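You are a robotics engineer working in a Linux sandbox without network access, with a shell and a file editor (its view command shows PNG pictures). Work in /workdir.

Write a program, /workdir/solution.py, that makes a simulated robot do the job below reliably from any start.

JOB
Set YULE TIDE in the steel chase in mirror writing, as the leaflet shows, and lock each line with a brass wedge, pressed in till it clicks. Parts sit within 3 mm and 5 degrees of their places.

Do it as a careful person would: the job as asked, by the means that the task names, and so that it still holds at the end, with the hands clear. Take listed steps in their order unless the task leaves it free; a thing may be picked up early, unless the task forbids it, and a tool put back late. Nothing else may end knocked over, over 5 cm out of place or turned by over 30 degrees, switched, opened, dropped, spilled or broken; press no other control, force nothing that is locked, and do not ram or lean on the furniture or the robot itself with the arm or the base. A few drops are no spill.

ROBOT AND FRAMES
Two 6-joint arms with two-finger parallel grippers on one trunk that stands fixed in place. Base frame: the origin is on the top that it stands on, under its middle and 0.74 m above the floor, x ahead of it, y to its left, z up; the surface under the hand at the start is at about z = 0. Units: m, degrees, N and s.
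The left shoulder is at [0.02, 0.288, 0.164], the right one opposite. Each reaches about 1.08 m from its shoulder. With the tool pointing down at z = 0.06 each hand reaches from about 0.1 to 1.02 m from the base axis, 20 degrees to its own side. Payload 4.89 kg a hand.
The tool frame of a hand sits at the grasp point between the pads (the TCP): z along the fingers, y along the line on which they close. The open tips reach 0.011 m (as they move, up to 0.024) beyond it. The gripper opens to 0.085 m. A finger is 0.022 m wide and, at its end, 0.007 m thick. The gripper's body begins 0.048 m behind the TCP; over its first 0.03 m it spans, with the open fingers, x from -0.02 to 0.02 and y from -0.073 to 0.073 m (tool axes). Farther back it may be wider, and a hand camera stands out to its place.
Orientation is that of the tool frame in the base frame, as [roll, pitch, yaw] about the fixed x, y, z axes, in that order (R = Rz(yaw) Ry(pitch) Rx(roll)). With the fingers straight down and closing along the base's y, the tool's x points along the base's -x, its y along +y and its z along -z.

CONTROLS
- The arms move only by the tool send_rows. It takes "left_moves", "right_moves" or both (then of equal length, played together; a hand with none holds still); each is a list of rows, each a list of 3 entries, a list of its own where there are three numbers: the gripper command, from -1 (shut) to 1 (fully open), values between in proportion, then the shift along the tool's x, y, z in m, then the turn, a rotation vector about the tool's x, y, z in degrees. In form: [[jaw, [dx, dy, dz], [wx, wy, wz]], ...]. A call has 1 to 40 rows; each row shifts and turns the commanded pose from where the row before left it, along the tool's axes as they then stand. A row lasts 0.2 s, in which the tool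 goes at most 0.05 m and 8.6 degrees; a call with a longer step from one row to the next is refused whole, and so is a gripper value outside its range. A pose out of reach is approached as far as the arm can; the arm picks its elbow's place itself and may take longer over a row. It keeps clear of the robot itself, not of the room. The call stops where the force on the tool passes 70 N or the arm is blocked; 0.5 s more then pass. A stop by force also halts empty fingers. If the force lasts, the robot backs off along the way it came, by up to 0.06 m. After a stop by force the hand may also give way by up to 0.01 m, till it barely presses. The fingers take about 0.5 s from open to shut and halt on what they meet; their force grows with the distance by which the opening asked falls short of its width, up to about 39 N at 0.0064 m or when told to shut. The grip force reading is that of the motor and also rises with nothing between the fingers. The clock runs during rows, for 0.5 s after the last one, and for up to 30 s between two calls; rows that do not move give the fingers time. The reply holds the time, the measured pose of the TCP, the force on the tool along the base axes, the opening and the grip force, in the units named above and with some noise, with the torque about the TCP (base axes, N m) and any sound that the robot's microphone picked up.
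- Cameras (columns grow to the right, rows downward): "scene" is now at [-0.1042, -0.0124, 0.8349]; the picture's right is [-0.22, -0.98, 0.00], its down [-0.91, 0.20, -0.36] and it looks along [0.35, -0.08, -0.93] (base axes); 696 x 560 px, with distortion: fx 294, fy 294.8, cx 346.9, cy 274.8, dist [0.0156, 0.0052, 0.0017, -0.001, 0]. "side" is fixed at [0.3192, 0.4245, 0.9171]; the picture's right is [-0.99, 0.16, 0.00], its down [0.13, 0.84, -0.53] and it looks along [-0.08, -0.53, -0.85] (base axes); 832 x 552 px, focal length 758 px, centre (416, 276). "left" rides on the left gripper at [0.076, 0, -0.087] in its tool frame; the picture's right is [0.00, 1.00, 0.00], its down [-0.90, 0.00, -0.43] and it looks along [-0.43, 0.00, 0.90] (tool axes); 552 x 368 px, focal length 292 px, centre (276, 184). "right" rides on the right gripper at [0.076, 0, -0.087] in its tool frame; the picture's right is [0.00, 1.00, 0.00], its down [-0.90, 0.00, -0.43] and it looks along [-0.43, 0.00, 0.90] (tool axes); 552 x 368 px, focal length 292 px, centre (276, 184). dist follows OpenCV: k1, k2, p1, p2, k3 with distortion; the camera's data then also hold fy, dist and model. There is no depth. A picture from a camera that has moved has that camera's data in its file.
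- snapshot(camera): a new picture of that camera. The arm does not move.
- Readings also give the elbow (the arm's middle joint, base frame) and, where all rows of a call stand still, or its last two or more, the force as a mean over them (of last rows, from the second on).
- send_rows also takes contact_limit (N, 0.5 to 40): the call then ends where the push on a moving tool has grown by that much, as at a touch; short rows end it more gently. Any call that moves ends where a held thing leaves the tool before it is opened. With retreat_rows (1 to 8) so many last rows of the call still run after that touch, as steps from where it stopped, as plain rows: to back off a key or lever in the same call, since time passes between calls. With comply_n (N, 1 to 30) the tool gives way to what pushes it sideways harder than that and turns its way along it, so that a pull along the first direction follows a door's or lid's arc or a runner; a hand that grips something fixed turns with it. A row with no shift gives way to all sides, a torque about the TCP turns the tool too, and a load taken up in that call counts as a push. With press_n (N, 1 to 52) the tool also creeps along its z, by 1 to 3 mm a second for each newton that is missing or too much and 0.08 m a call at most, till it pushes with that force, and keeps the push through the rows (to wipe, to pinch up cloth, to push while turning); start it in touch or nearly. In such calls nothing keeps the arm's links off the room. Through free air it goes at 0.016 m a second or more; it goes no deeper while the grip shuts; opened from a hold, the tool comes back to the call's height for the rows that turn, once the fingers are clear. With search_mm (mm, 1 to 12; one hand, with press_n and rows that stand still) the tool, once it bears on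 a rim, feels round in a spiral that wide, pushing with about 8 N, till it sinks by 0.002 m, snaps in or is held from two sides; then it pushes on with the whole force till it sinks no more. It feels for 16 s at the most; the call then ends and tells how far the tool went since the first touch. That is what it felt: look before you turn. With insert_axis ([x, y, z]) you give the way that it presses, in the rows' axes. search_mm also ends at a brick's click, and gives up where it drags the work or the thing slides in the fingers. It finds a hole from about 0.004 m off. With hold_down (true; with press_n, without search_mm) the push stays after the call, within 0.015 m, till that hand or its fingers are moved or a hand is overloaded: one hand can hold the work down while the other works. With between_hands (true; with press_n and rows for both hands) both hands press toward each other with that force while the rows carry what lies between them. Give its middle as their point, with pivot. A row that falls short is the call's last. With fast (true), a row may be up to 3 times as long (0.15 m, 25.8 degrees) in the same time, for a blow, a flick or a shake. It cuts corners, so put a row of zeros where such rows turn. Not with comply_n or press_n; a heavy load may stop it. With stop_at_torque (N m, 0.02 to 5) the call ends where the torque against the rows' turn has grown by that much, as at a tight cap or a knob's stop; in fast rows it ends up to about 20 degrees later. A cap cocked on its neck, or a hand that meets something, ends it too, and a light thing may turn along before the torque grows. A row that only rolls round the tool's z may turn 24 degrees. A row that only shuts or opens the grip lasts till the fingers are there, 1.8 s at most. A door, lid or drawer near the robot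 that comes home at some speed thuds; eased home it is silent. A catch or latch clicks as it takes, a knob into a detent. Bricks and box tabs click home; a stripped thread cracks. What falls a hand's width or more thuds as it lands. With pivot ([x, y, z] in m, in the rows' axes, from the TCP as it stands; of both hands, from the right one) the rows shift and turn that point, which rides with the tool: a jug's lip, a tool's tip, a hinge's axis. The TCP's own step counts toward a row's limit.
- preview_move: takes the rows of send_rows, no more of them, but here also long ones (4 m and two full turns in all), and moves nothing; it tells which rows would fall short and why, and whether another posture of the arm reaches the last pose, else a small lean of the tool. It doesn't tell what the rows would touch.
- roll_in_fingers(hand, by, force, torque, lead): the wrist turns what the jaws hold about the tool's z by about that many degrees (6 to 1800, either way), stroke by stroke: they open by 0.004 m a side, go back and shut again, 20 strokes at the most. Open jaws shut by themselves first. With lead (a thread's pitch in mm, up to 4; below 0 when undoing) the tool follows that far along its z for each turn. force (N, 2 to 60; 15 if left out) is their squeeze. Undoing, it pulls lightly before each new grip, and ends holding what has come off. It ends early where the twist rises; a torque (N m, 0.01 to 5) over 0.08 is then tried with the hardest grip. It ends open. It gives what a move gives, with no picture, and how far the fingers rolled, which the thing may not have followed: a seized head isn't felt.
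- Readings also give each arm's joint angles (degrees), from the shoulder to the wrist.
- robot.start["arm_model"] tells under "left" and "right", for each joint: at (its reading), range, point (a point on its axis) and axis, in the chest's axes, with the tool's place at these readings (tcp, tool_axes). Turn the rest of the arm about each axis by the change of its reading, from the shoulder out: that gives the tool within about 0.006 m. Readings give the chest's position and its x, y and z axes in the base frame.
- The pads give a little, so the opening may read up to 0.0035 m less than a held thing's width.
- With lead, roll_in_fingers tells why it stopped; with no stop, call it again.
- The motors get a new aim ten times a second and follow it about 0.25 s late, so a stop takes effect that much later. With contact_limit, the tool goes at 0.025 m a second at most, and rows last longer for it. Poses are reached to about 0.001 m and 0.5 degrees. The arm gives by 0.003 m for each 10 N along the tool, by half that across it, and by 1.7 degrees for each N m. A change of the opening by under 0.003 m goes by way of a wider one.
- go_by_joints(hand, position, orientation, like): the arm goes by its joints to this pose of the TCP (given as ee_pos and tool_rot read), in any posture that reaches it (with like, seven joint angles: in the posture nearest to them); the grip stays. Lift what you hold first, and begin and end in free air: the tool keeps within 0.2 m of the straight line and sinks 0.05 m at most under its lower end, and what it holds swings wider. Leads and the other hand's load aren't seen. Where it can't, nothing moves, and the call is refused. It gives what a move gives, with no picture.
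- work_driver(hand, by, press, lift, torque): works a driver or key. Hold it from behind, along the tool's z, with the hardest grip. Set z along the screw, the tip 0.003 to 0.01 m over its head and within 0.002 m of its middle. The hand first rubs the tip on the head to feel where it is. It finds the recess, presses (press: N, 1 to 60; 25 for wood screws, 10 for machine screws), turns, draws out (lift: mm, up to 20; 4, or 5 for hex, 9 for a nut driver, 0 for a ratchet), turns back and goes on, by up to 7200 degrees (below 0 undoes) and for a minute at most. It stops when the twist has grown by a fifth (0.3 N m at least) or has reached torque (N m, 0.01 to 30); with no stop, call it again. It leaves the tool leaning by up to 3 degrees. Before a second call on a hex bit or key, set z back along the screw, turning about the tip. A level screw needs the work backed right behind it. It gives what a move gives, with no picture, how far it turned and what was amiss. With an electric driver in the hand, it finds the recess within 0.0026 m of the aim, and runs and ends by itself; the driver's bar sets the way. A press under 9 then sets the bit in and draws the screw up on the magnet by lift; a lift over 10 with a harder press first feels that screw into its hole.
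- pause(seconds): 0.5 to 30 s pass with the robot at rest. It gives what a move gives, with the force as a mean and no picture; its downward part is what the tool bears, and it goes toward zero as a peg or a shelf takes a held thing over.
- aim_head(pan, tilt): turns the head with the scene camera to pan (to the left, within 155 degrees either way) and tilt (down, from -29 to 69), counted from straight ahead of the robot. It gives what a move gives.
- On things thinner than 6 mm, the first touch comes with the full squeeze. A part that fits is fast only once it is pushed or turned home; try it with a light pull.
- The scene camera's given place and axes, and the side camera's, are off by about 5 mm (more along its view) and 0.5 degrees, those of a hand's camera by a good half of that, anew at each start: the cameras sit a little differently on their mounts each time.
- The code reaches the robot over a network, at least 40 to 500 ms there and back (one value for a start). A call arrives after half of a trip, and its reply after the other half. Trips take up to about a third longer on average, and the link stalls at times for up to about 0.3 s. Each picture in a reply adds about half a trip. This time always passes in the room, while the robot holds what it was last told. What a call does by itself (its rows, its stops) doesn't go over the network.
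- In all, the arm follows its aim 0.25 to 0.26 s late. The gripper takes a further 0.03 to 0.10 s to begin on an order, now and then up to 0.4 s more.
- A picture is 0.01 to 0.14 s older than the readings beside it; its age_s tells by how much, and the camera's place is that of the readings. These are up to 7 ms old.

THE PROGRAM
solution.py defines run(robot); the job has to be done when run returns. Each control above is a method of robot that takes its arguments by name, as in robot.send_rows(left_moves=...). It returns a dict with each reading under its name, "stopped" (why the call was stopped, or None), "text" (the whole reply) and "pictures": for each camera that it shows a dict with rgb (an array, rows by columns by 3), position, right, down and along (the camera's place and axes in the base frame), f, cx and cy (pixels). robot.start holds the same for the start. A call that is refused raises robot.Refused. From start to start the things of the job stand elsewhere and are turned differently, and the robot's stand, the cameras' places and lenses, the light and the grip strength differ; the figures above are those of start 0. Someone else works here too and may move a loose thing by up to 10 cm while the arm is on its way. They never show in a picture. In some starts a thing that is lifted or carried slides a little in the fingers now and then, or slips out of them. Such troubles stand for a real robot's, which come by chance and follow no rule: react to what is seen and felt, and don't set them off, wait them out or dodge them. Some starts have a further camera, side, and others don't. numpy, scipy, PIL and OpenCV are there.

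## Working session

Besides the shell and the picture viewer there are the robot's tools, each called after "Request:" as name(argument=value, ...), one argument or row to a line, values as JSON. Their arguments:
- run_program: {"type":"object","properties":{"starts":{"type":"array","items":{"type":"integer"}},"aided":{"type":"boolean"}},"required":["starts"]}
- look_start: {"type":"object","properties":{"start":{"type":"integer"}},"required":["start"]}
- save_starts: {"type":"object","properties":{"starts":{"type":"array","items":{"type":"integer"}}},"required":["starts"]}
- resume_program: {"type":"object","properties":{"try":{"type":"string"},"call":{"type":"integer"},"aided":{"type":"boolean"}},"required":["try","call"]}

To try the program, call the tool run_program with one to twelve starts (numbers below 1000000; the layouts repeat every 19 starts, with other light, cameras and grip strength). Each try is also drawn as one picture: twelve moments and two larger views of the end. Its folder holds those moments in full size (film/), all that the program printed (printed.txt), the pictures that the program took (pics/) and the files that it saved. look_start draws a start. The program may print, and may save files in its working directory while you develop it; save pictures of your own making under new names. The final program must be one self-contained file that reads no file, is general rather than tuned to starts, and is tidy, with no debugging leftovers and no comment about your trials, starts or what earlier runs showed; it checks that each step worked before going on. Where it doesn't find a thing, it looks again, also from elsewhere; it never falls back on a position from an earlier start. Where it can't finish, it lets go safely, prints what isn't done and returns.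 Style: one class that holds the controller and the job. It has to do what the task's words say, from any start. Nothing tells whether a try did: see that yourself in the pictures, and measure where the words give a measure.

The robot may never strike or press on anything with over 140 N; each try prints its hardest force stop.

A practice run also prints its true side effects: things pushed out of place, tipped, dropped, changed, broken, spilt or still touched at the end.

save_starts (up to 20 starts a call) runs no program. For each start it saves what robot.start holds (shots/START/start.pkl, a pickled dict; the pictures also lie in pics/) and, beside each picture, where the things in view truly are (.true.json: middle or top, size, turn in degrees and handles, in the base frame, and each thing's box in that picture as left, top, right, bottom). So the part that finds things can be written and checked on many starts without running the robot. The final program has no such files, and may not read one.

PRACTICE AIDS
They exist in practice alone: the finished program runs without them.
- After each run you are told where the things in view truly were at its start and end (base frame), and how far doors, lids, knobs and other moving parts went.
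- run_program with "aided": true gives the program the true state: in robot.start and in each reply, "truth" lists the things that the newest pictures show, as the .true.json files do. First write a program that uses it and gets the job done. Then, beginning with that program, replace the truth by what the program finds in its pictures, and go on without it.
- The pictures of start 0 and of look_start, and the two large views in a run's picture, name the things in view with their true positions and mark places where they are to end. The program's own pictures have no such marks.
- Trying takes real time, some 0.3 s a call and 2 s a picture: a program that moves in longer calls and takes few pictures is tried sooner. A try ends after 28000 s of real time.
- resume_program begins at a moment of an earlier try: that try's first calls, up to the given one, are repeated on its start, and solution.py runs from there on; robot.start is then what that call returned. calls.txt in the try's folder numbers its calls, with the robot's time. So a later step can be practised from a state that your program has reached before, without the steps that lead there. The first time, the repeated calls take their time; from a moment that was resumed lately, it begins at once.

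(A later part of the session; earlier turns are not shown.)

```bash
cd /workdir; sed -n 1000,1300p dev/sol.py
```

```text
        joints, links = rod_balls([wrist, neck], 3), rod_balls([upper_arm, elbow, forearm], 6)
        whole = np.concatenate([gripper, joints, links], -2)
        knuckle = forearm[1]
        return np.min([slack, rod_gap(gripper, [base, shoulder, forearm]) - 0.025,
                       rod_gap(gripper, [upper_arm]) - 0.038, rod_gap(joints, [upper_arm]) - 0.052,
                       rod_gap(whole, HEAD_POLE) - 0.005,
                       rod_gap(whole, arm_shape(OTHER[hand], other)[0].values()) - 0.03,
                       (wall_distance(self.room, whole) - whole[..., 3]).min(-1),
                       (room_distance(self.room, joints) - joints[..., 3]).min(-1) - 0.015,
                       np.minimum(room_distance(self.room, knuckle), knuckle[..., 2] - 0.04) - 0.085], axis=0)

    def reaching_cost(self, hand, tools, raised=False):
        margins = self.arm_margin(hand, tools, (RAISED if raised else self.parks)[OTHER[hand]])
        return (tightness(margins, 0.03) + 0.7 * (hand != self.hand) + 3 * raised
                + 5 * np.maximum(-SIDE[hand] * tools[..., 1, 3], 0))

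    def headroom(self, tools):
        """How far the hand and its load are from large things and above all small ones."""
        balls = hand_balls(self.width())
        if self.held:
            load = place(self.held.pose, corners_of(self.held.name))
            balls = np.vstack([balls, np.column_stack([load, np.zeros(len(load))])])
        balls = place_balls(tools, balls)
        return (np.minimum(room_distance(self.room, balls), balls[..., 2] - 0.045) - balls[..., 3]).min(-1)

    def space_at(self, points, but=None):
        """Distance of points from everything that stands on the table and the mat."""
        return np.minimum(distance_from(self.things(but), points), room_distance(self.room, points))

    def hand_gap(self, tools, balls, but=None):
        """The least gap between the hand and anything at all."""
        points, mat = place(tools, balls[:, :3]), self.room.mat
        ground = np.minimum(points[..., 2], box_distance(points, mat.pose, mat.half))
        return (np.minimum(ground, self.space_at(points, but)) - balls[:, 3]).min(-1)

    def routes(self, goal):
        """Ways to goal, each as straight legs: direct, over the top, and by a spot near the middle."""
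        start = self.aims[self.hand]
        bottom, top = sorted((start[2, 3], goal[2, 3]))
        heights = sorted({bottom, top, 0.16, 0.22, PARK_HEIGHT, 0.35}, key=lambda z: (z < top, abs(z - top)))
        for long_way in (False, True):
            yield [glide(start, goal, long_way=long_way)]
        for spot, height, long_way in product([None, *WAY_SPOTS], heights, (False, True)):
            up, over = (shift(max(height - pose[2, 3], 0) * Z) @ pose for pose in (start, goal))
            across = [glide(up, over, long_way=long_way)]
            if spot:
                middle = across[0][len(across[0]) // 2]
                middle = turn(swing(middle[:3, 2], -Z)) @ middle
                middle[:3, 3] = spot[0], spot[1] * SIDE[self.hand], height
                across = [glide(up, middle), glide(middle, over)]
            yield [glide(start, up), *across, glide(over, goal)]

    def is_clear(self, poses):
        """Whether a way is safe; it may be as tight as its ends are while it is close to them."""
        margins, gaps = self.arm_margin(self.hand, poses, self.aims[OTHER[self.hand]]), self.headroom(poses)
        least = np.full(len(poses), 0.015)
        for end in (0, -1):
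            close = norm(poses[:, :2, 3] - poses[end, :2, 3], axis=1) < 0.02
            least[close] = np.minimum(least[close], gaps[end] - 0.003)
        return (margins.min() > min(0, margins[0]) - 0.002 and (gaps >= least).all()
                and np.abs(np.diff(arm_shape(self.hand, poses)[1])).max() < 60)

    def travel(self, goal, *beyond):
        """Takes the hand to goal through free air; False if there is no way, or if the arm could
        not go on from there to the poses beyond."""
        clear = (legs for legs in self.routes(goal) if self.is_clear(np.concatenate([[self.aims[self.hand]], *legs])))
        for legs in islice(clear, 4):
            stride = 1 + sum(map(len, legs)) // 25
            outline = np.array([pose for leg in legs for pose in leg[::-stride][::-1]] + list(beyond))
            if "every row is in reach" not in self.robot.preview_move(**self.rows(outline))["text"]:
                continue
            for leg in legs:
                metres, degrees = difference(leg[-1], self.aims[self.hand])
                if metres > 0.002 or degrees > 1:
                    if not self.send(leg) or difference(self.tool(), leg[-1])[0] > 0.015:
                        raise RuntimeError("the arm was stopped on its way")
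            return True
        return False

    def park(self):
        """Takes the hand high up and as far to its own side as there is room."""
        self.grip(OPEN)
        for y in np.arange(0.45, 0.2, -0.03):
            pose = shift([0.42, SIDE[self.hand] * y, PARK_HEIGHT]) @ pointing_down(0)
            if self.arm_margin(self.hand, pose, self.aims[OTHER[self.hand]]) > 0.005 and self.travel(pose):
                break
        self.parks[self.hand] = self.aims[self.hand]

    def park_both(self):
        for _ in SIDE:
            self.park()
            self.hand = OTHER[self.hand]
        self.raised = False

    def use(self, hand, raised=False):
        """Makes this the working hand, with the other one parked or raised out of its way."""
        if (hand, raised) != (self.hand, self.raised):
            if raised or self.raised:
                self.park_both()
            self.hand = OTHER[hand]
            self.park()
            self.raised = raised and self.travel(RAISED[self.hand])
            self.hand = hand

    # ------------------------------------------------------------ looking

    def picture(self):
        self.note(self.robot.pause(seconds=0.5))
        hand, gains = self.hand, self.gains[self.hand]
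        picture = self.robot.snapshot(camera=hand)["pictures"][hand]
        if (gains == 1).all() and (balanced := white_balance(picture["rgb"])) is not None:
            gains[:] = balanced
        balls = robot_balls({h: self.tool(h) for h in SIDE}, {h: self.width(h) for h in SIDE}, hand)
        return make_view(picture, hand, self.mounts[hand], gains, balls)

    def look(self, target, eye, hands=SIDE, yaw=None):
        """A view of target from about eye, or None if no hand gets there."""
        options = grid(np.arange(-180, 180, 15), (-25, -10, 5, 20),
                       (-0.04, 0, 0.04, 0.08), (-0.04, 0, 0.04), (0, 0.04))
        cameras = pointing_down(options[:, 0], options[:, 1]) @ CAMERA
        cameras[:, :3, 3] = eye + options[:, 2:]
        right, down, ahead = place(inv(cameras), target[None])[:, 0].T
        off_centre = np.hypot(right / ahead / 2, down / ahead + 0.15)
        tools = cameras[off_centre < 0.22] @ inv(CAMERA)
        costs = (norm(options[:, 2:], axis=1) / 0.03 + 3 * off_centre)[off_centre < 0.22]
        costs += tightness(self.headroom(tools) - 0.012, 0.004)
        ways = []
        for hand in hands:
            wanted, leeway = (self.aims[hand], 90) if yaw is None else (pointing_down(yaw, -25), 45)
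            totals = costs + self.reaching_cost(hand, tools) + difference(wanted, tools)[1] / leeway
            ways += [(totals[i], hand, tools[i]) for i in np.argsort(totals)[:4] if totals[i] < np.inf]
        for _, hand, tool in sorted(ways, key=lambda way: way[0]):
            self.use(hand)
            self.grip(OPEN)
            if self.travel(tool):
                return self.picture()
        return None

    def sweep(self, middle, looks):
        """Views from these places about middle or, failing that, farther in; each hand keeps to
        its own side."""
        views = []
        for hand, (eye, target, yaw) in product((self.hand, OTHER[self.hand]), looks):
            side = np.array([1, SIDE[hand], 1])
            for inward in (0 * Y, 0.1 * Y):
                if view := self.look(middle + side * target, middle + side * (eye - inward), [hand], SIDE[hand] * yaw):
                    views.append(view)
                    break
        return views

    def calibrate(self, views):
        """Finds how the cameras sit on their mounts, and corrects the views by that."""
        middle = self.chase[:3, 3]
        more = [self.look(middle, middle + eye, [hand], yaw)
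                for hand, (yaw, eye) in product((self.hand, OTHER[self.hand]), CHASE_EYES.items())]
        views += [view for view in more if view]
        self.chase, self.mounts = calibrate(views, self.chase)
        for view in views:
            view.camera = view.camera @ self.mounts[view.hand]

    def survey(self):
        """Looks over the whole table, from other places each time."""
        aside = turn(Z, 140 * self.surveys)[:3, 0] * (0.04 if self.surveys else 0)
        for x, y in product((0.28, 0.48), (0.12, 0.35)):
            views = self.sweep(aside, [((x, y, 0.41), (x, y, 0), 0)])
            if found := find_chase(views, self.chase):
                break
        else:
            raise RuntimeError("the chase is not to be seen")
        if not self.surveys or difference(found.pose, self.chase)[0] > 0.004:
            self.chase = found.pose
        views += self.sweep(self.chase[:3, 3] + aside, HIGH_LOOKS)
        if not self.surveys:
            self.room = map_room(views, self.chase)
        views += self.sweep(self.chase[:3, 3] + aside, SLANT_LOOKS + LOW_LOOKS)
        if not self.surveys:
            self.calibrate(views)
        self.surveys += 1
        self.room = map_room(views, self.chase)
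        self.loose = find_parts(views, self.room, self.chase, self.type_set(), self.wanted())

    def identify(self, guess, spot, views):
        """The best fit at a spot, and whether it is beyond doubt."""
        site = (spot, patches(views, spot, 0.05, self.things(but=guess)),
                supports(spot, self.room.mat, self.chase, self.type_set()))
        fits = recognise(*site, [*LETTERS, WEDGE], UPRIGHT)
        if best_of(fits).quality < 0.72 or best_of(fits).name == WEDGE:
            fits += recognise(*site, sorted(set(self.wanted())), FALLEN)
        best = best_of(fits)
        rivals = [fit for fit in fits if fit.name != best.name or fit.pose[:3, 2] @ best.pose[:3, 2] < 0.7]
        return best, best.quality > FIRM and all(fit.merit < 0.94 * best.merit for fit in rivals)

    def inspect(self, guess):
        """What lies where a part was last seen, by views from close by; None if nothing does."""
        spot, length = guess.pose[:3, 3], unit(guess.pose[:3, 1] * [1, 1, 0] + 1e-6 * X)
        eyes = [spot + 0.17 * Z]
        for side in (length, np.cross(Z, length)):
            eyes += sorted((spot + 0.11 * way + 0.135 * Z for way in (side, -side)),
                           key=lambda eye: norm(eye - 0.3 * X))
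        views, part = [], None
        for eye in eyes:
            hidden = room_distance(self.room, np.linspace(spot, eye, 12)[3:]).min() == 0
            if (not hidden or len(views) < 2) and (view := self.look(spot, eye)):
                views.append(view)
                if len(views) > 1:
                    part, sure = self.identify(guess, spot, views)
                    needed = 2 + (tilt_of(part.pose) > 5) + 2 * (tilt_of(part.pose) > 45)
                    if part.quality < 0.35 or (sure and len(views) >= needed):
                        break
                    spot = part.pose[:3, 3]
        self.forget(guess)
        if not part or part.quality < 0.5:
            return None
        self.loose = [part] + [other for other in self.loose if distance_from([part], other.pose[:3, 3]) > 0.005]
        return part

    def find(self, name):
        """A loose part of this name, just seen from close by; one that lies in the chase comes
        first. A block that has fallen over is hard to read, so one that may be it will do."""
        def promise(part):
            in_chase = box_distance(part.pose[:3, 3], self.chase, SHAPES["chase"].half + Z) < 0
            return part.odds.get(name, 0) + 0.2 * in_chase

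        for again in range(4):
            if again and self.surveys < MOST_SURVEYS:
                self.survey()
            for guess in sorted(self.loose, key=promise, reverse=True)[:3]:
                if guess.odds.get(name, 0) > 0.75 and (part := self.inspect(guess)):
                    if part.name == name or (tilt_of(part.pose) > 45 and part.odds.get(name, 0) > 0.85):
                        return part
                    part.odds = {part.name: 1}
        raise RuntimeError(f"no {name} is to be seen")

    def confirm(self, part):
        """Checks that the part under the hand still lies where it was seen."""
        seen = patches([self.picture()], part.pose[:3, 3], 0.05, self.things(but=part))
        fit = refine(part.name, part.pose[None], seen, LYING_FLAT)
        metres, degrees = difference(fit.pose, part.pose)
        if fit.quality < 0.3 or metres > 0.004 or degrees > 6:
            raise RuntimeError(f"the {part.name} is not where it was")

    def follow_chase(self, views):
        """Checks that the chase is where it was, and keeps up with a small shift."""
        held = [make_part(self.held.name, self.tool() @ self.held.pose)] if self.held else []
        seen = patches(views, self.chase[:3, 3], 0.13, self.type_set() + held, 0.0009)
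        fit = refine("chase", self.chase[None], seen, (0.005, 0.005, 0, 0, 0, 3), WIDE_SEARCH)
        if fit.quality < 0.4 and fit.shown > 0.3:
            self.loose = []
            raise RuntimeError("the chase is not where it was")
        metres, degrees = difference(fit.pose, self.chase)
        if fit.quality > 0.75 and not self.held and (metres > 0.002 or degrees > 1):
            self.chase = fit.pose

    def is_in_place(self, part, slot):
        metres, degrees = difference(part.pose @ likenesses(part.name), self.chase @ slot.pose)
        return part.name == slot.name and ((metres < 0.0025) & (degrees < 4)).any()

    def is_seated(self, slot, views):
        pose = self.chase @ slot.pose
        others = [thing for thing in self.things() if difference(thing.pose, pose)[0] > 0.001]
        fit = refine(slot.name, pose[None], patches(views, pose[:3, 3], 0.04, others), LYING_FLAT)
        return fit.quality > 0.5 and self.is_in_place(fit, slot)

    def misplaced(self, slots):
        """Those of these slots whose parts are not seen to sit in them."""
        middle, views = self.chase[:3, 3], []
        for side in (SIDE[self.hand] * Y, -X, -SIDE[self.hand] * Y):
            if slots and (view := self.look(middle, middle + 0.08 * side + 0.18 * Z)):
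                views.append(view)
                self.follow_chase(views)
                slots = [slot for slot in slots if not self.is_seated(slot, views)]
        return slots

    def proofread(self):
        """Checks the open end of the line; a block that is out of its place counts as loose again."""
        for slot in reversed([slot for slot in self.slots if slot.filled]):
            if slot.name == WEDGE or not self.misplaced([slot]):
                break
            slot.filled = False
            self.loose.insert(0, make_part(slot.name, self.chase @ slot.pose))

    # ------------------------------------------------------------ handling

    def rate(self, part, poses, grasps, width, costs, slot=None):
        """The ways in which either hand can make these grasps of the part, with their costs."""
        ways, tools = [], poses @ grasps
        costs = costs + (lean_of(tools) / 60) ** 2
        for tool in self.shunned:
            metres, degrees = difference(tool, tools)
            costs = costs + 15 * ((metres < 0.01) & (degrees < 15))
        stations = [tools, backed_off(tools)] + ([self.chase @ slot.pose @ grasps] if slot else [])
        reaching = {(hand, raised): np.max([self.reaching_cost(hand, at, raised) for at in stations], 0)
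                    + difference(self.aims[hand], tools)[1] / 360 for hand, raised in product(SIDE, (False, True))
                    if not raised or SIDE[hand] * part.pose[1, 3] < -0.1}
        for spare, cost in ((0.014, 0), (0.008, 1)):
            gaps = self.hand_gap(tools, gripping_balls(width, width + spare), part)
            for hand, raised in reaching:
                totals = costs + cost + 2 * tightness(gaps - 0.0003, 0.005) + reaching[hand, raised]
                ways += [SimpleNamespace(cost=totals[i], hand=hand, raised=raised, pose=poses[i], tool=tools[i],
                                         slot=slot, width=width, opening=width + spare)
                         for i in np.argsort(totals)[:4] if totals[i] < np.inf]
```

```bash
cd /workdir; sed -n 1300,1570p dev/sol.py
```

```text
                         for i in np.argsort(totals)[:4] if totals[i] < np.inf]
        return ways

    def ways_to_take(self, part, slot=None):
        """Ways to take a part, the best first: to set it at once, or else to lay it down better."""
        half, ways = SHAPES[part.name].half, []
        if slot and slot.name == part.name and tilt_of(part.pose) < 45:
            poses, grasps = map(np.array, zip(*product(part.pose @ likenesses(part.name), setting_grasps(part.name))))
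            ways = self.rate(part, poses, grasps, 2 * half[1], 0, slot)
            yield from sorted((way for way in ways if way.cost < 10), key=lambda way: way.cost)
        ways = [way for way in ways if way.cost >= 10]
        for axis, width in enumerate(2 * half):
            grasps, holds = shifting_grasps(part.name, axis)
            balls = gripping_balls(width, width + 0.014)
            costs = 1 / np.maximum(holds, 0.1) - 1 + resting_costs(part.name, grasps, balls)
            usable = (holds > 0.16) & (costs < np.inf) & (lean_of(part.pose @ grasps) < MOST_LEAN)
            if usable.any():
                ways += self.rate(part, np.array([part.pose] * usable.sum()), grasps[usable], width, costs[usable])
        yield from sorted(ways, key=lambda way: way.cost)

    def ways_to_drag(self, part, slot):
        """Ways (hand, tool pose, stroke) to draw a part toward the nearest place where it can be taken."""
        body = grid(*np.linspace(-SHAPES[part.name].half, SHAPES[part.name].half, 9).T, [0])
        tools = touching_poses(part)
        for strokes, yaw in product(range(1, 5), range(0, 360, 30)):
            path = shift(np.outer(np.arange(4 * strokes + 1) / 4, STROKE * (self.chase @ turn(Z, yaw))[:3, 0]))
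            gaps = self.hand_gap(path @ part.pose, body)
            if gaps.min() < min(gaps[0], 0) - 0.001:
                continue
            stations = path[:5, None] @ tools
            costs = (tightness(self.hand_gap(stations, gripping_balls(0, 0)).min(0), 0.003)
                     + norm(tools[:, :2, 3] - part.pose[:2, 3], axis=1) / 0.005)
            ends = np.concatenate([stations[[0, -1]], backed_off(stations[[0, -1]])])
            ways = [(cost, hand, tool) for hand in SIDE
                    for cost, tool in zip(costs + self.reaching_cost(hand, ends).max(0), tools) if cost < np.inf]
            if ways and any(self.ways_to_take(make_part(part.name, path[-2] @ part.pose), slot)):
                return [(hand, tool, path[4]) for _, hand, tool in sorted(ways, key=lambda way: way[0])[:12]]
        return []

    def drag(self, part, slot):
        """Draws a part that the fingers cannot get round into the open, with their tips on its top."""
        self.forget(part)
        ways = self.ways_to_drag(part, slot)
        self.loose.insert(0, part)
        for hand, tool, stroke in ways:
            self.use(hand)
            self.grip(0)
            if self.travel(backed_off(tool), tool, stroke @ tool):
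                break
        else:
            part.odds = {}
            raise RuntimeError(f"there is no way to take the {part.name}")
        self.confirm(part)
        if not self.creep(shift(0.012 * Z) @ tool) or self.feel(shift(-0.005 * Z) @ tool, 0.001, 3):
            raise RuntimeError(f"the fingertips missed the top of the {part.name}")
        self.send(glide(self.aims[self.hand], stroke @ self.aims[self.hand], 0.0025), press_n=4)
        part.pose = stroke @ part.pose
        self.move(backed_off(self.aims[self.hand]))

    def pick_up(self, part, slot):
        """Lifts a part, or else drags it clear; True if it is held so that it can be set in the slot."""
        for way in self.ways_to_take(part, slot):
            self.use(way.hand, way.raised)
            self.grip(way.opening)
            if self.travel(backed_off(way.tool), way.tool):
                break
        else:
            self.drag(part, slot)
            return False
        self.confirm(part)
        if self.creep(0.6 * way.tool + 0.4 * backed_off(way.tool)):
            self.feel(way.tool)
        reached = not self.reply["stopped"] or difference(self.tool(), way.tool)[0] < 0.0015
        if not reached or not way.slot:
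            self.shunned.append(way.tool)
        if not reached:
            raise RuntimeError(f"the fingers met something at the {part.name}")
        self.grip(0)
        if abs(self.width() - way.width) > 0.004:
            raise RuntimeError(f"the fingers missed the {part.name}")
        pose = inv(self.tool()) @ way.pose
        axis = pose[:3, np.abs(pose[1, :3]).argmax()]
        pose = nudge(pose, np.r_[-pose[1, 3] * Y, swing(axis, np.sign(axis[1]) * Y)])
        self.held = SimpleNamespace(name=part.name, pose=pose, width=self.width(), touched_early=False)
        self.forget(part)
        self.move(backed_off(way.tool))
        return way.slot is not None

    def release(self):
        opening, self.held = self.held.width + 0.011, None
        self.grip(opening)
        self.move(backed_off(self.aims[self.hand]))

    def ways_to_lay(self):
        """Poses on free spots of the mat in which the held part can be laid, the best first."""
        name, mat, ways = self.held.name, self.room.mat, []
        spots = MAP_POINTS[::6, ::6].reshape(-1, 3) + 0.02 * Z
        space = np.minimum(self.space_at(spots), 0.025 - box_distance(spots, mat.pose, mat.half + Z))
        costs = 3 * tightness(space - 0.03, 0.03) + norm(spots - self.tool()[:3, 3], axis=1)
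        index, yaws = grid(np.argsort(costs)[:40], np.arange(0, 360, 30)).T
        balls = gripping_balls(self.held.width, self.held.width + 0.011)
        for steps, attitude in RESTS:
            poses = shift(spots[index]) @ turn(Z, yaws) @ attitude
            poses[:, 2, 3] = MAT_TOP + depth_below(name, attitude)
            tools = poses @ inv(self.held.pose)
            if lean_of(tools[0]) < MOST_LEAN + 10:
                totals = (10 * steps + costs[index] + tightness(self.hand_gap(tools, balls) + 0.002, 0.01)
                          + self.reaching_cost(self.hand, np.array([tools, backed_off(tools)]), self.raised).max(0)
                          + difference(self.tool(), tools)[1] / 180)
                for yaw in np.unique(yaws):
                    i = np.where(yaws == yaw, totals, np.inf).argmin()
                    part = make_part(name, poses[i])
                    if yaws[i] == yaw and totals[i] < np.inf:
                        ways.append(SimpleNamespace(cost=totals[i], part=part, steps=steps))
        ways.sort(key=lambda way: way.cost)
        for way in ways:
            if any(then.cost < 10 * way.steps for then in self.ways_to_take(way.part, self.next_slot())):
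                yield way.part
        yield from (way.part for way in ways)

    def put_down(self):
        """Lays the held part on the mat, upright if the grip allows it. If it touches early at
        two spots, it hangs low in the fingers and is let go there."""
        for part in self.ways_to_lay():
            tool = part.pose @ inv(self.held.pose)
            if self.travel(backed_off(tool), tool):
                break
        else:
            raise RuntimeError(f"there is no way to lay down the {self.held.name}")
        self.loose.insert(0, part)
        if self.feel(shift(0.016 * Z) @ tool, 0.005):
            self.feel(shift(-0.004 * Z) @ tool, 0.001, 3)
        if self.tool()[2, 3] > tool[2, 3] + 0.01 and not self.held.touched_early:
            part.odds, self.held.touched_early = {}, True
            raise RuntimeError("something lies on the spot")
        self.release()

    def insert(self, slot):
        """Sets the held part into its pocket and pushes a block up against the line; False if it
        does not go in."""
        def tool_at(height):
            gap = 0.0005 if slot.name == WEDGE else 0.008
            return self.chase @ shift([-gap, 0, height]) @ slot.pose @ inv(self.held.pose)

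        def offset():
            return (inv(self.chase @ slot.pose) @ self.tool() @ self.held.pose)[:3, 3]

        if not self.travel(tool_at(HOVER), tool_at(0)):
            raise RuntimeError("there is no way to the chase")
        self.follow_chase([self.picture()])
        if not (self.creep(tool_at(0.03)) and self.creep(tool_at(0.014))):
            return False
        self.feel(tool_at(-0.003))
        for search in ({}, {"search_mm": 2}, {"search_mm": 4}):
            if offset()[2] > 0.0055 and not self.clicked:
                self.stay(3, press_n=8, **search)
                self.move(shift(ARM_GIVE * self.reply[f"{self.hand}_wrist_force"]) @ self.aims[self.hand])
                if offset()[2] > 0.002:
                    self.feel(shift(-(offset()[2] + 0.003) * Z) @ self.aims[self.hand])
        if offset()[2] > 0.006 and not self.clicked:
            return False
        if slot.name != WEDGE:
            self.move(shift(0.0025 * Z) @ self.aims[self.hand])
            for _ in range(4):
                if offset()[0] < -0.002:
                    self.feel(shift((0.004 - offset()[0]) * self.chase[:3, 0]) @ self.aims[self.hand], 0.001)
            if abs(offset()[1]) < 0.0025:   # the block in the pocket tells where that is
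                self.chase = self.chase @ shift(offset()[1] * Y)
        self.release()
        return True

    def lock(self, slot):
        """Presses the wedge home with the shut fingertips, clear of the block beside it; False
        if it has not clicked."""
        wedge = make_part(WEDGE, self.chase @ slot.pose)
        self.loose.insert(0, wedge)
        tools = wedge.pose @ shift([-0.006, 0, SHAPES[WEDGE].top + tip_reach(0)]) @ pointing_down([0, 180])
        for hand, tool in sorted(product(SIDE, tools), key=lambda way: self.reaching_cost(*way)
                                 + difference(self.aims[way[0]], way[1])[1] / 90):
            self.use(hand)
            self.grip(0)
            if self.travel(backed_off(tool), tool):
                break
        else:
            raise RuntimeError("there is no way to the wedge")
        if self.creep(shift(0.015 * Z) @ tool):
            self.feel(shift(-0.002 * Z) @ tool)
            for force in (15, 30, 45):
                self.stay(3, press_n=force)
                if self.clicked:
                    break
        self.move(backed_off(self.aims[self.hand]))
        locked, self.clicked = self.clicked, False
        if locked:
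            self.forget(wedge)
        return locked

    def free_hand(self):
        """Lifts the hand clear and lays down anything that it holds."""
        if not self.held and self.openings[self.hand] == 0:
            self.grip(min(self.width() + 0.011, OPEN))
        self.rise(0.11)
        if self.held:
            self.put_down()

    # ------------------------------------------------------------ the job

    def step(self):
        """Sets the next part, or else lays it where it can be taken better."""
        self.free_hand()
        slot = self.next_slot()
        part = self.find(slot.name)
        if self.is_in_place(part, slot):
            self.forget(part)
            slot.filled = slot.name != WEDGE or self.lock(slot)
        elif self.pick_up(part, slot):
            slot.filled = self.insert(slot) and (slot.name != WEDGE or self.lock(slot))
            self.free_hand()
            self.proofread()
        else:
            return
        if not slot.filled:
            raise RuntimeError(f"the {slot.name} is not in its place")

    def begin(self):
        for hand in SIDE:
            self.hand = hand
            self.rise(PARK_HEIGHT)
        self.park_both()

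    def read_over(self):
        for slot in self.misplaced(self.slots):
            slot.filled = False

    def withdraw(self):
        self.free_hand()
        self.park_both()

    def let_go(self):
        """Sets the held part down right under the hand."""
        self.feel(shift(-self.tool()[2, 3] * Z) @ self.aims[self.hand], 0.003)
        self.release()

    def attempt(self, action):
        """False if the action failed, was refused, or had pictures that show too little to work on."""
        try:
            action()
        except (RuntimeError, self.robot.Refused, ValueError, cv2.error) as trouble:
            print(f"Setback: {trouble}.")
            return False
        return True

    def run(self):
        setbacks = not self.attempt(self.begin)
        for _ in range(MOST_STEPS):
            if self.wanted() and setbacks < MOST_SETBACKS:
                setbacks += not self.attempt(self.step)
        if not self.wanted():
            self.attempt(self.read_over)
        for _ in range(3):
            if self.attempt(self.withdraw):
                break
            if self.held:
                self.attempt(self.let_go)
        print(f"Not set: {', '.join(self.wanted())}." if self.wanted() else "Both lines are set and locked.")


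def run(robot):
    Typesetter(robot).run()
```

```bash
cd /workdir; ls runs/030_start215 runs/030_start215/film | head -40; cat runs/030_start215/printed.txt | head -40; cat dev/brief.py; cat dev/drops.py; awk 'length>120{print FILENAME": "FNR": "length}' dev/sol.py
```

```text
runs/030_start215:
calls.pkl
calls.txt
film
film.png
pics
printed.txt
room1.pkl
room2.pkl
room3.pkl
room4.pkl
solution.py
trace.txt

runs/030_start215/film:
00_0s.png
01_83s.png
02_135s.png
03_276s.png
04_434s.png
05_760s.png
06_936s.png
07_1281s.png
08_1579s.png
09_2162s.png
10_2529s.png
11_2884s.png
Setback: let fall on purpose.
Setback: let fall on purpose.
Setback: let fall on purpose.
Setback: let fall on purpose.
Setback: the wedge is not where it was.
Setback: let fall on purpose.
Setback: let fall on purpose.
Setback: let fall on purpose.
Setback: let fall on purpose.
Setback: let fall on purpose.
Setback: let fall on purpose.
Setback: let fall on purpose.
Both lines are set and locked.
calls 1934 clock 2883.9 real 1512 cpu 287
import sys,re
for F in sys.argv[1:]:
    out=[]
    for l in open(F+'/trace.txt'):
        n=l.split()[0]
        if m:=re.search(r'DROPPED (\w+ \w)',l): out.append('\n '+n+m[1])
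        elif m:=re.search(r'lies at \[(.*)\] tilt (\d+)',l): out.append('@%s t%s'%(','.join(m[1].replace('.','').split()),m[2]))
        elif 'DRAG' in l: out.append('drag')
        elif m:=re.search(r'LAID \w+ .* (t\d+)',l): out.append('laid-'+m[1])
        elif m:=re.search(r'INSERT (\w+)',l): out.append('SET-'+m[1])
        elif 'SURVEY' in l: out.append('survey')
        elif (m:=re.search(r'SETBACK (.*)',l)) and 'purpose' not in l: out.append(n+'<'+m[1]+'>')
    print('==',F,*out)
"""dev only: lets parts fall in the chase on purpose, to practise getting them out"""
import devrun
from devrun import *
class Drops(Dev):
    def drag(s,part,slot):
        say('DRAG',part.name,part.pose[:3,3],'y',part.pose[:3,1].round(2),'z',part.pose[:3,2].round(2)); s.dragging=True
        try: super().drag(part,slot)
        finally: s.dragging=False
        say('  dragged to',part.pose[:3,3])
    dragging=False
    def send(s,poses,**kw):
        ok=super().send(poses,**kw)
        if s.dragging and kw and s.tool()[2,3]<0.065:
            s.robot.snapshot(camera=s.hand); tip=place(s.tool(),tip_reach(0)*Z[None])[0]
            t=min([t for t in devrun.ROBOT.truth if name_of(t) in s.wanted()],key=lambda t:norm(t['centre']-tip),default=None)
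            say('     drag',kw,ok,'tip',tip,'x',s.tool()[:2,0].round(2),s.reply[s.hand+'_wrist_force'],t and (t['centre'],t['tilt'],t['yaw']),str(s.reply['stopped'] or '')[:60])
        return ok
    def insert(s,slot):
        if not slot.drops: return super().insert(slot)
        kind=slot.drops.pop(0); r=s.rng
        for _ in range(60):
            if kind in'aA': pose=s.chase@shift([-r.uniform(0.008,0.015),r.choice([-1,1])*r.uniform(0.002,0.006),r.uniform(0.012,0.022)])@slot.pose@turn(Z,r.uniform(-12,12))@turn(Y,r.choice([-1,1])*r.uniform(38,60))
            elif kind in'bB': pose=s.chase@shift([r.normal(-0.02,0.04),r.normal(0,0.03),r.uniform(0.035,0.06)])@slot.pose@turn(Z,r.normal(0,50))@turn(Y,r.choice([-1,1])*r.uniform(58,75))
            else: pose=s.chase@shift([r.normal(-0.008,0.02),r.normal(0,0.02),r.uniform(0.05,0.08)])@slot.pose@turn(Z,r.normal(0,25))@turn(Y,r.normal(0,10))
            tool=pose@inv(s.held.pose)
            if s.hand_gap(tool,gripping_balls(s.held.width,s.held.width+0.011))>0.001 and s.reaching_cost(s.hand,tool,s.raised)<99 and s.travel(backed_off(tool),tool): break
        else: say('no drop'); return super().insert(slot)
        s.feel(tool,0.005); s.release(); say('DROPPED',slot.name,kind)
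        c=s.chase[:3,3]; s.look(c,c+0.25*Z)
        T=[t for t in devrun.ROBOT.truth if name_of(t)==slot.name and distance_from(s.type_set()+s.loose,np.array(t['centre']))>0]
        t=min(T,key=lambda t:norm(t['centre']-pose[:3,3]),default=None)
        if t: say('  lies at',(place(inv(s.chase@slot.pose),np.array([t['centre']]))[0]*1e3).round(),'tilt',t['tilt'],'yaw',t['yaw'])
        if kind.isupper() or not t: s.loose=[]
        else: s.loose.insert(0,make_part(slot.name,shift(t['centre']+r.normal(0,0.002,3))@turn(Z,r.uniform(0,360))))
        raise RuntimeError('let fall on purpose')
def run(robot,plan):
    sol.MOST_SETBACKS=sum(map(len,plan.values()))+10; sol.MOST_SURVEYS=14; sol.MOST_STEPS=90
    R=devrun.ROBOT=Logged(robot); devrun.OUT=open('trace.txt','w'); t=Drops(R); t0=time.time()
    t.rng=np.random.default_rng(zlib.crc32(robot.start['pictures']['left']['rgb'].tobytes()))
    for i,d in plan.items(): t.slots[i].drops=list(d)
    t.slots=[t.slots[i] for i in plan]
    try: t.run()
    except Exception: print(traceback.format_exc()[-1200:])
    print('calls',R.n,'clock',t.reply['clock'],'real %.0f cpu %.0f'%(time.time()-t0,time.process_time()))
```

```bash
cd /workdir; grep -n "" runs/030_start222/trace.txt | awk -F'[][]' '{t=$2+0; if (t>=2000 && t<=2620) print}' | head -150
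```

```text
264:[2008]   identify 2 wedge t90 q0.73 sure [0.361 0.12  0.017] {} | true wedge t90 err [ 0.6 -1.   0. ] dyaw 1.4
265:[2012]   identify 3 wedge t90 q0.79 sure [0.361 0.12  0.017] {} | true wedge t90 err [ 0.5 -1.2  0. ] dyaw 1.8
266:[2016]   identify 4 wedge t90 q0.73 sure [0.361 0.12  0.017] {} | true wedge t90 err [ 0.7 -1.1  0. ] dyaw 1.8
267:[2022]   identify 5 wedge t90 q0.65 sure [0.361 0.12  0.017] {} | true wedge t90 err [ 0.8 -0.9  0. ] dyaw 1.7
268:[2022]   way wedge right c13.6 shift lean30 ax1 sp14
269:[2027]     confirm wedge q0.45 d [ 0.  -1.2  2.4] [ 1.1  0.  -0. ] 
270:[2040] LAID wedge [0.378 0.066 0.018] t0 lean60
271:[2051]   identify 2 wedge t0 q0.62 unsure [0.378 0.065 0.018] {} | true wedge t0 err [ 1.4  0.8 -0.5] dyaw 0.5
272:[2055]   identify 3 wedge t0 q0.66 sure [0.378 0.064 0.018] {} | true wedge t0 err [ 1.3  0.3 -0.5] dyaw 0.6
273:[2055]   way wedge left c0.4 SET lean0 ax1 sp14
274:[2060]     confirm wedge q0.55 d [-1.7  0.7  0. ] [ 0.   0.  -0.2] 
275:[2072] DROPPED wedge R
276:[2077]   lies at [-2.  0.  8.] tilt 71 yaw 98.0
277:[2077] SETBACK let fall on purpose
278:[2113]     look from [0.43 0.48 0.37] -> None
279:[2181] SURVEY 7 cpu 11 chase [ 0.3201 -0.0952] -89.88 P(281,55 t0 q0.79) V(451,-325 t0 q0.72) F(371,-245 t0 q0.74) wedge(287,-41 t90 q0.59)
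280:[2189]   identify 2 wedge t14 q0.71 sure [ 0.288 -0.04   0.029] {} | true wedge t71 err [1.6 0.5 0.1] dyaw -8.9
281:[2197]   identify 3 wedge t11 q0.69 sure [ 0.287 -0.04   0.026] {} | true wedge t71 err [ 0.7  0.6 -2.6] dyaw -9.9
282:[2197]   way wedge left c1.7 SET lean11 ax1 sp14
283:[2202]     confirm wedge q0.74 d [ 1.1  0.5 -0.2] [0.  0.  0.2] 
284:[2207] INSERT wedge left clock 3818
285:[2211]     SLID wedge [-0.6  0.5 -2.7] tilt 81 vs 0 yaw 85.0
286:[2211]     follow_chase chase q0.93 d [1.  0.5 0. ] [0.  0.  0.1] 
287:[2220]      feel False [-0.9 -0.4  5.2] [ 0.   0.1 -0.1] [0.6, 0.3, -0.1] 
288:[2231]      press True [-5.8  0.4 40.5]  [-2.7, 2.2, 16.1] 
289:[2232]      press True [-5.   0.4 40.3]  [-2.2, 6.2, 29.8] 
290:[2233]      press True [-4.2  0.6 39.8]  [-5.3, 6.3, 45.7] 
291:[2242]     follow_chase chase q1.04 d [-0.6  0.7  0. ] [0.  0.  0.3] 
292:[2242] SETBACK the wedge is not in its place
293:[2251]   identify 2 wedge t12 q0.71 sure [ 0.287 -0.04   0.025] {} | true wedge t72 err [ 1.2  1.6 -3.4] dyaw 0.7
294:[2259]   identify 3 wedge t10 q0.68 sure [ 0.287 -0.041  0.025] {} | true wedge t72 err [ 1.4  1.2 -2.9] dyaw -0.1
295:[2259]   way wedge left c2.4 SET lean10 ax1 sp14
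296:[2264]     confirm wedge q0.78 d [ 0.3  0.4 -0. ] [0.3 0.  1.7] 
297:[2271] INSERT wedge left clock 3924
298:[2275]     SLID wedge [ 0.5 -0.2 -3.1] tilt 81 vs 0 yaw 88.0
299:[2275]     follow_chase chase q0.94 d [0.9 0.8 0. ] [0.  0.  0.1] 
300:[2281]      feel False [-0.4  0.5  5.1] [-0.2  0.2  0.2] [-0.4, 1.0, -1.4] 
301:[2292]      press True [-5.7  0.5 40.4]  [-2.7, 2.0, 15.9] 
302:[2293]      press True [-5.5  0.8 40.3]  [-6.9, 4.3, 30.3] 
303:[2294]      press True [-4.7  0.9 40.1]  [-5.4, 6.2, 44.7] 
304:[2303]     follow_chase chase q1.03 d [-0.6  0.9  0. ] [0.  0.  0.2] 
305:[2303] SETBACK the wedge is not in its place
306:[2312]   identify 2 wedge t12 q0.72 unsure [ 0.288 -0.04   0.025] {} | true wedge t74 err [ 0.5  1.6 -3.3] dyaw 0.4
307:[2320]   identify 3 wedge t9 q0.69 unsure [ 0.288 -0.041  0.026] {} | true wedge t74 err [ 0.8  1.1 -2.4] dyaw -0.4
308:[2324]   identify 4 wedge t11 q0.72 sure [ 0.288 -0.041  0.025] {} | true wedge t74 err [ 0.6  1.3 -2.6] dyaw -0.2
309:[2324]   way wedge left c2.3 SET lean11 ax1 sp14
310:[2329]     confirm wedge q0.63 d [ 0.1 -0.5  0. ] [-0.1  0.   0.7] 
311:[2336] INSERT wedge left clock 4033
312:[2340]     SLID wedge [-0.6  0.1 -3. ] tilt 85 vs 0 yaw 94.0
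313:[2340]     follow_chase chase q0.62 d [2.4 0.7 0. ] [ 0.   0.  -0.3] 
314:[2349]      feel False [-0.8 -0.   5.6] [ 0.  -0.   0.2] [-0.2, 0.0, 1.0] 
315:[2350]      press True [-0.6  0.1  4.7] [ 0.2 -0.   0.1] [-0.6, 1.4, 6.8] 
316:[2352]      feel False [-1.   0.   4.8] [ 0.3 -0.1  0.2] [0.7, 0.1, 1.2] 
317:[2362]      press True [-6.1  0.1 40.5]  [-3.0, 0.4, 15.2] 
318:[2363]      press True [-5.7  0.2 40.2]  [-2.5, 3.5, 28.5] 
319:[2364]      press True [-5.6  0.7 40.2]  [-4.9, 4.0, 45.0] 
320:[2371]     follow_chase chase q0.97 d [1.3 0.9 0. ] [0.  0.  0.1] 
321:[2371]     is_seated E q0.76 d [2.7 1.5 0. ] [0.  0.  0.2] 
322:[2377]     follow_chase chase q0.99 d [0.1 1.2 0. ] [ 0.  0. -0.] 
323:[2377]     is_seated E q0.79 d [1.7 1.4 0. ] [0.  0.  0.1] 
324:[2377] SETBACK the wedge is not in its place
325:[2386]   identify 2 wedge t90 q0.66 sure [ 0.287 -0.042  0.03 ] {} | true wedge t76 err [ 0.4 -0.5  2. ] dyaw 0.6
326:[2394]   identify 3 wedge t90 q0.64 sure [ 0.287 -0.043  0.03 ] {} | true wedge t76 err [ 0.1 -0.7  2. ] dyaw 0.9
327:[2398]   identify 4 wedge t10 q0.78 sure [ 0.288 -0.041  0.026] {} | true wedge t76 err [ 0.6  1.2 -2.4] dyaw 0.2
328:[2398]   way wedge left c2.3 SET lean10 ax1 sp14
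329:[2403]     confirm wedge q0.61 d [-0.   0.3  0. ] [ 0.1 -0.   0.8] 
330:[2410] INSERT wedge left clock 4150
331:[2414]     SLID wedge [-0.2 -0.3 -2.4] tilt 85 vs 0 yaw 96.0
332:[2414]     follow_chase chase q0.62 d [2.6 0.8 0. ] [ 0.   0.  -0.2] 
333:[2423]      feel False [-1.3  0.8  5.2] [ 0.2 -0.1 -0. ] [-0.4, 0.3, 0.1] 
334:[2434]      press True [-5.2  0.1 40.3]  [-1.8, 1.6, 16.0] 
335:[2435]      press True [-4.8  0.4 40.1]  [-5.4, 3.8, 30.3] 
336:[2436]      press True [-4.1  0.4 40. ]  [-5.0, 6.6, 45.3] 
337:[2443]     follow_chase chase q0.93 d [1.5 1.1 0. ] [0.  0.  0.1] 
338:[2443]     is_seated E q0.75 d [2.6 1.7 0. ] [0.  0.  0.3] 
339:[2449]     follow_chase chase q0.97 d [0.4 1.4 0. ] [ 0.  0. -0.] 
340:[2449]     is_seated E q0.81 d [1.7 1.5 0. ] [0.  0.  0.1] 
341:[2449] SETBACK the wedge is not in its place
342:[2458]   identify 2 wedge t90 q0.64 sure [ 0.288 -0.043  0.03 ] {} | true wedge t73 err [ 0.9 -0.6  2. ] dyaw 0.6
343:[2466]   identify 3 wedge t90 q0.62 sure [ 0.287 -0.043  0.03 ] {} | true wedge t73 err [ 0.4 -0.7  2. ] dyaw 0.8
344:[2470]   identify 4 wedge t11 q0.75 sure [ 0.288 -0.041  0.025] {} | true wedge t73 err [ 0.9  1.  -2.7] dyaw -0.2
345:[2470]   way wedge left c2.6 SET lean11 ax1 sp14
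346:[2475]     confirm wedge q0.61 d [ 0.3  0.6 -0.1] [0.  0.  0.2] 
347:[2482] INSERT wedge left clock 4265
348:[2486]     SLID wedge [ 0.3  0.3 -3.2] tilt 83 vs 0 yaw 84.0
349:[2486]     follow_chase chase q0.66 d [2.6 1.  0. ] [ 0.   0.  -0.3] 
350:[2493]      feel False [-1.4 -0.5  6. ] [ 0.1 -0.  -0. ] [-0.6, 1.1, 0.5] 
351:[2494]      press True [-1.3 -0.4  5.8] [-0.1 -0.1 -0. ] [-0.7, 1.8, 7.6] 
352:[2496]      feel False [-1.3 -0.4  5.9] [-0.2 -0.1 -0. ] [-0.2, 0.8, 0.8] 
353:[2497] stopped: stopped in row 3 (left hand): it sank and bears again, or is held from two sides; the commanded pose is now th
354:[2497]      search False [-1.6  1.4  5.1] [-0.5 -0.   0.7] [-0.9, -1.1, 0.5] stopped in row 3 (left hand): it sank and bears again, or is held from two sides; the comm
355:[2499]      feel False [-1.7  1.4  5.1] [-0.5 -0.   0.7] [0.1, 0.0, 0.4] 
356:[2510]      press True [-5.1 -0.1 40.9]  [-2.0, 0.5, 14.8] 
357:[2511]      press True [-4.6 -0.1 40.6]  [-5.8, 3.3, 30.1] 
358:[2512]      press True [-3.7  0.3 40.1]  [-8.3, 3.1, 44.7] 
359:[2519]     follow_chase chase q0.91 d [0.8 1.1 0. ] [ 0.  0. -0.] 
360:[2519]     is_seated E q0.76 d [2.7 1.7 0. ] [0.  0.  0.3] 
361:[2525]     follow_chase chase q0.97 d [0.3 1.3 0. ] [ 0.  0. -0.] 
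362:[2525]     is_seated E q0.79 d [1.6 1.5 0. ] [ 0.   0.  -0.2] 
363:[2525] SETBACK the wedge is not in its place
364:[2534]   identify 2 wedge t116 q0.72 unsure [ 0.288 -0.041  0.025] {} | true wedge t67 err [ 0.7  0.6 -3.2] dyaw 2.1
365:[2542]   identify 3 wedge t17 q0.62 unsure [ 0.286 -0.043  0.032] {} | true wedge t67 err [-1.3 -0.5  3.9] dyaw -1.1
366:[2546]   identify 4 wedge t113 q0.71 sure [ 0.288 -0.042  0.025] {} | true wedge t67 err [ 1.2  0.3 -2.7] dyaw -1.2
367:[2552]   identify 5 wedge t111 q0.69 unsure [ 0.288 -0.041  0.027] {} | true wedge t67 err [ 1.2  0.6 -1.4] dyaw -1.3
368:[2552]   way wedge right c22.1 shift lean1 ax1 sp14
369:[2557]     confirm wedge q0.67 d [ 0.2  0.5 -0.5] [ 0.8 -0.   0.3] 
370:[2568] LAID wedge [ 0.468 -0.042  0.017] t90 lean20
371:[2577]   identify 2 wedge t90 q0.65 sure [ 0.468 -0.042  0.017] {} | true wedge t90 err [ 1.5 -0.   0. ] dyaw 1.8
372:[2581]   identify 3 wedge t90 q0.65 sure [ 0.469 -0.041  0.017] {} | true wedge t90 err [1.7 0.5 0. ] dyaw 2.1
373:[2585]   identify 4 wedge t90 q0.68 sure [ 0.469 -0.042  0.017] {} | true wedge t90 err [1.9 0.3 0. ] dyaw 2.3
374:[2585]   way wedge right c15.5 shift lean30 ax1 sp8
375:[2590]     confirm wedge q0.71 d [0.  0.2 1. ] [-0.2  0.   0. ] 
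376:[2597] stopped: stopped in row 3 (right hand): the held thing left the tool; the commanded pose is now the measured one
377:[2597] SETBACK the wedge slipped out of the fingers
```

```bash
cd /workdir; grep -n "" runs/030_start216/trace.txt | awk -F'[][]' '{t=$2+0; if (t>=150 && t<=760) print}' | cut -c1-260 | head -80; ls dev; ls runs/030_start216
```

```text
7:[151]     confirm Y q0.95 d [ 0.2 -0.4  0. ] [0.  0.  0.1] 
8:[161] DROPPED Y b
9:[168]   lies at [-22. -66.  13.] tilt 90 yaw 27.0
10:[168] SETBACK let fall on purpose
11:[176]   identify 2 I t100 q0.42 unsure [ 0.284 -0.043  0.026] {} | true Y t90 err [ -2.6 -21.  -11.4] dyaw -1.9
12:[182]   identify 3 T t105 q0.32 unsure [ 0.278 -0.062  0.039] {} | true Y t90 err [ -9.3 -39.8   2.1] dyaw -53.7
13:[252]     look from [ 0.62 -0.44  0.37] -> None
14:[256]     look from [ 0.42 -0.51  0.37] -> None
15:[286] SURVEY 2 cpu 19 chase [0.3194 0.0059] -90.16 D(424,185 t0 q0.77) V(449,-224 t0 q0.79) F(369,-144 t0 q0.81) P(280,156 t0 q0.79) U(274,-368 t0 q0.73) E(496,26 t0 q0.65) I(332,215 t0 q0.72) T(189,163 t18 q0.67) wedge(183,-99 t0 q0.84) L(203,31 t18 q0.62)
16:[294]   identify 2 L t85 q0.65 sure [ 0.288 -0.021  0.04 ] {'U': 0.83, 'E': 0.85, 'T': 0.89} | true Y t90 err [1.1 1.1 3.1] dyaw -86.7
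17:[300]   identify 3 T t90 q0.71 sure [ 0.287 -0.02   0.037] {'U': 0.92, 'Y': 0.9} | true Y t90 err [0.5 1.7 0. ] dyaw -89.2
18:[304]   identify 4 T t90 q0.56 unsure [ 0.288 -0.02   0.037] {'U': 0.94} | true Y t90 err [0.5 1.7 0. ] dyaw -89.5
19:[308]   identify 5 T t90 q0.43 unsure [ 0.287 -0.02   0.037] {'U': 0.85, 'Y': 0.98} | true Y t90 err [0.4 1.6 0. ] dyaw -89.4
20:[410] SURVEY 3 cpu 22 chase [0.3194 0.0059] -90.16 D(424,185 t0 q0.83) V(449,-224 t0 q0.86) F(369,-144 t0 q0.80) E(496,26 t0 q0.72) P(280,156 t0 q0.79) U(274,-368 t0 q0.68) I(332,215 t0 q0.72) L(203,30 t18 q0.66) wedge(184,-99 t0 q0.81) T(189,163 t18 q0.61)
21:[418]   identify 2 L t87 q0.66 sure [ 0.288 -0.02   0.04 ] {'U': 0.84, 'T': 0.93} | true Y t90 err [0.9 1.6 2.9] dyaw 88.9
22:[424]   identify 3 T t90 q0.71 unsure [ 0.287 -0.02   0.037] {'U': 0.95, 'Y': 0.96} | true Y t90 err [0.4 1.8 0. ] dyaw -89.4
23:[428]   identify 4 T t90 q0.55 unsure [ 0.288 -0.02   0.037] {'U': 0.96} | true Y t90 err [0.6 1.9 0. ] dyaw -89.7
24:[432]   identify 5 Y t92 q0.44 unsure [ 0.287 -0.02   0.036] {'U': 0.85, 'T': 0.98} | true Y t90 err [ 0.4  2.4 -0.6] dyaw -67.1
25:[534] SURVEY 4 cpu 21 chase [0.3194 0.0059] -90.16 D(424,185 t0 q0.82) V(449,-224 t0 q0.85) P(280,156 t0 q0.77) F(368,-144 t0 q0.78) E(495,26 t0 q0.68) U(273,-368 t0 q0.66) I(332,215 t0 q0.72) wedge(183,-99 t0 q0.83) T(189,163 t18 q0.65) L(203,30 t19 q0.67)
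26:[534] SETBACK no Y is to be seen
27:[636] SURVEY 5 cpu 24 chase [0.3194 0.0059] -90.16 D(424,185 t0 q0.81) V(449,-224 t0 q0.80) P(280,156 t0 q0.80) U(274,-368 t0 q0.73) F(369,-144 t0 q0.80) E(496,26 t0 q0.72) I(331,215 t0 q0.75) wedge(184,-99 t0 q0.81) L(203,30 t19 q0.65) T(189,163 t18 q0.60)
28:[644]   identify 2 T t85 q0.63 unsure [ 0.286 -0.016  0.036] {'U': 0.98, 'L': 0.97, 'E': 0.95, 'Y': 0.97} | true Y t90 err [-0.8  5.6 -0.9] dyaw 87.8
29:[650]   identify 3 T t85 q0.67 unsure [ 0.286 -0.017  0.036] {'U': 0.97, 'Y': 0.97, 'L': 0.92, 'E': 0.94} | true Y t90 err [-1.1  5.2 -1.3] dyaw -82.1
30:[654]   identify 4 Y t90 q0.92 unsure [ 0.287 -0.021  0.036] {'T': 0.81, 'U': 0.94} | true Y t90 err [-0.5  1.  -0.8] dyaw -0.3
31:[658]   identify 5 Y t90 q0.88 sure [ 0.286 -0.021  0.037] {} | true Y t90 err [-0.9  1.1 -0.5] dyaw 0.0
32:[658]   way Y right c11.3 shift lean44 ax0 sp14
33:[663]     confirm Y q0.82 d [-0.3 -0.1 -0.6] [ 0. -0.  0.] 
34:[676] LAID Y [ 0.288 -0.15   0.02 ] t0 lean50
35:[685]   identify 2 Y t0 q0.99 sure [ 0.289 -0.147  0.02 ] {} | true Y t0 err [-1.3  1.1 -0.5] dyaw -0.1
36:[685]   way Y right c0.2 SET lean0 ax1 sp14
37:[690]     confirm Y q0.96 d [0.3 0.1 0. ] [0.  0.  0.1] 
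38:[697] INSERT Y right clock 1142
39:[701]     SLID Y [-0.8  0.5  3.2] tilt 2 vs 0 yaw -90.0
40:[701]     follow_chase chase q1.03 d [-0.6 -0.5  0. ] [0. 0. 0.] 
41:[710]      feel False [-7.5  0.3 13.4] [ 0.2  0.2 -0. ] [1.5, 0.0, 1.1] 
42:[711]      press True [-7.3  0.2  5.7] [0.3 0.2 0.1] [3.0, 0.7, 0.4] 
43:[713]      feel False [-7.9  0.5  4.3] [0.1 0.1 0.1] [1.2, 0.0, 0.6] 
44:[715]      feel False [0.1 0.2 7. ] [0.1 0.2 0.1] [0.0, 1.7, 0.3] 
45:[724]     follow_chase chase q0.95 d [ 0.2 -0.1  0. ] [ 0.   0.  -0.1] 
46:[737]   identify 2 U t0 q0.79 sure [ 0.274 -0.368  0.012] {} | true U t0 err [-0.8  1.5 -0.5] dyaw -0.2
47:[737]   way U left c3.7 SET lean0 ax1 sp14
48:[744]     confirm U q0.74 d [-1.6  0.5  0. ] [0.  0.  0.8] 
49:[750] stopped: stopped in row 12 (left hand): the held thing left the tool; the commanded pose is now the measured one
50:[750] text: heard: thud
51:[750] SETBACK the U slipped out of the fingers
__pycache__
all.sh
base.py
brief.py
build.sh
collect.py
data.py
devrun.py
drops.py
e1.py
e10.py
e2.py
e3.py
e4.py
e5.py
e6.py
e7.py
e8.py
e9.py
ed.py
geo.py
kin.py
lib.py
logged.py
m.py
mm.py
mont.py
old
parts
parts_014
parts_018
parts_020
parts_023
parts_028
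parts_029
probe.py
rd.py
sol.py
sol_014.py
sol_018.py
sol_020.py
sol_023.py
sol_028.py
sol_029.py
stub.py
summ.py
t1.py
t10.py
t11.py
t12.py
t13.py
t14.py
t15.py
t16.py
t17.py
t18.py
t2.py
t20.py
t21.py
t22.py
t23.py
t24.py
t25.py
t26.py
t27.py
t28.py
t29.py
t3.py
t30.py
t31.py
t32.py
t33.py
t34.py
t35.py
t36.py
t37.py
t38.py
t39.py
t4.py
t40.py
t41.py
t42.py
t43.py
t44.py
t45.py
t46.py
t47.py
t48.py
t49.py
t5.py
t50.py
t51.py
t52.py
t53.py
t54.py
t55.py
t56.py
t57.py
t58.py
t59.py
t6.py
t60.py
t61.py
t62.py
t63.py
t64.py
t65.py
t66.py
t7.py
t8.py
t9.py
v1.py
calls.pkl
calls.txt
film
film.png
pics
printed.txt
room1.pkl
room10.pkl
room11.pkl
room12.pkl
room13.pkl
room14.pkl
room2.pkl
room3.pkl
room4.pkl
room5.pkl
room6.pkl
room7.pkl
room8.pkl
room9.pkl
solution.py
trace.txt
```

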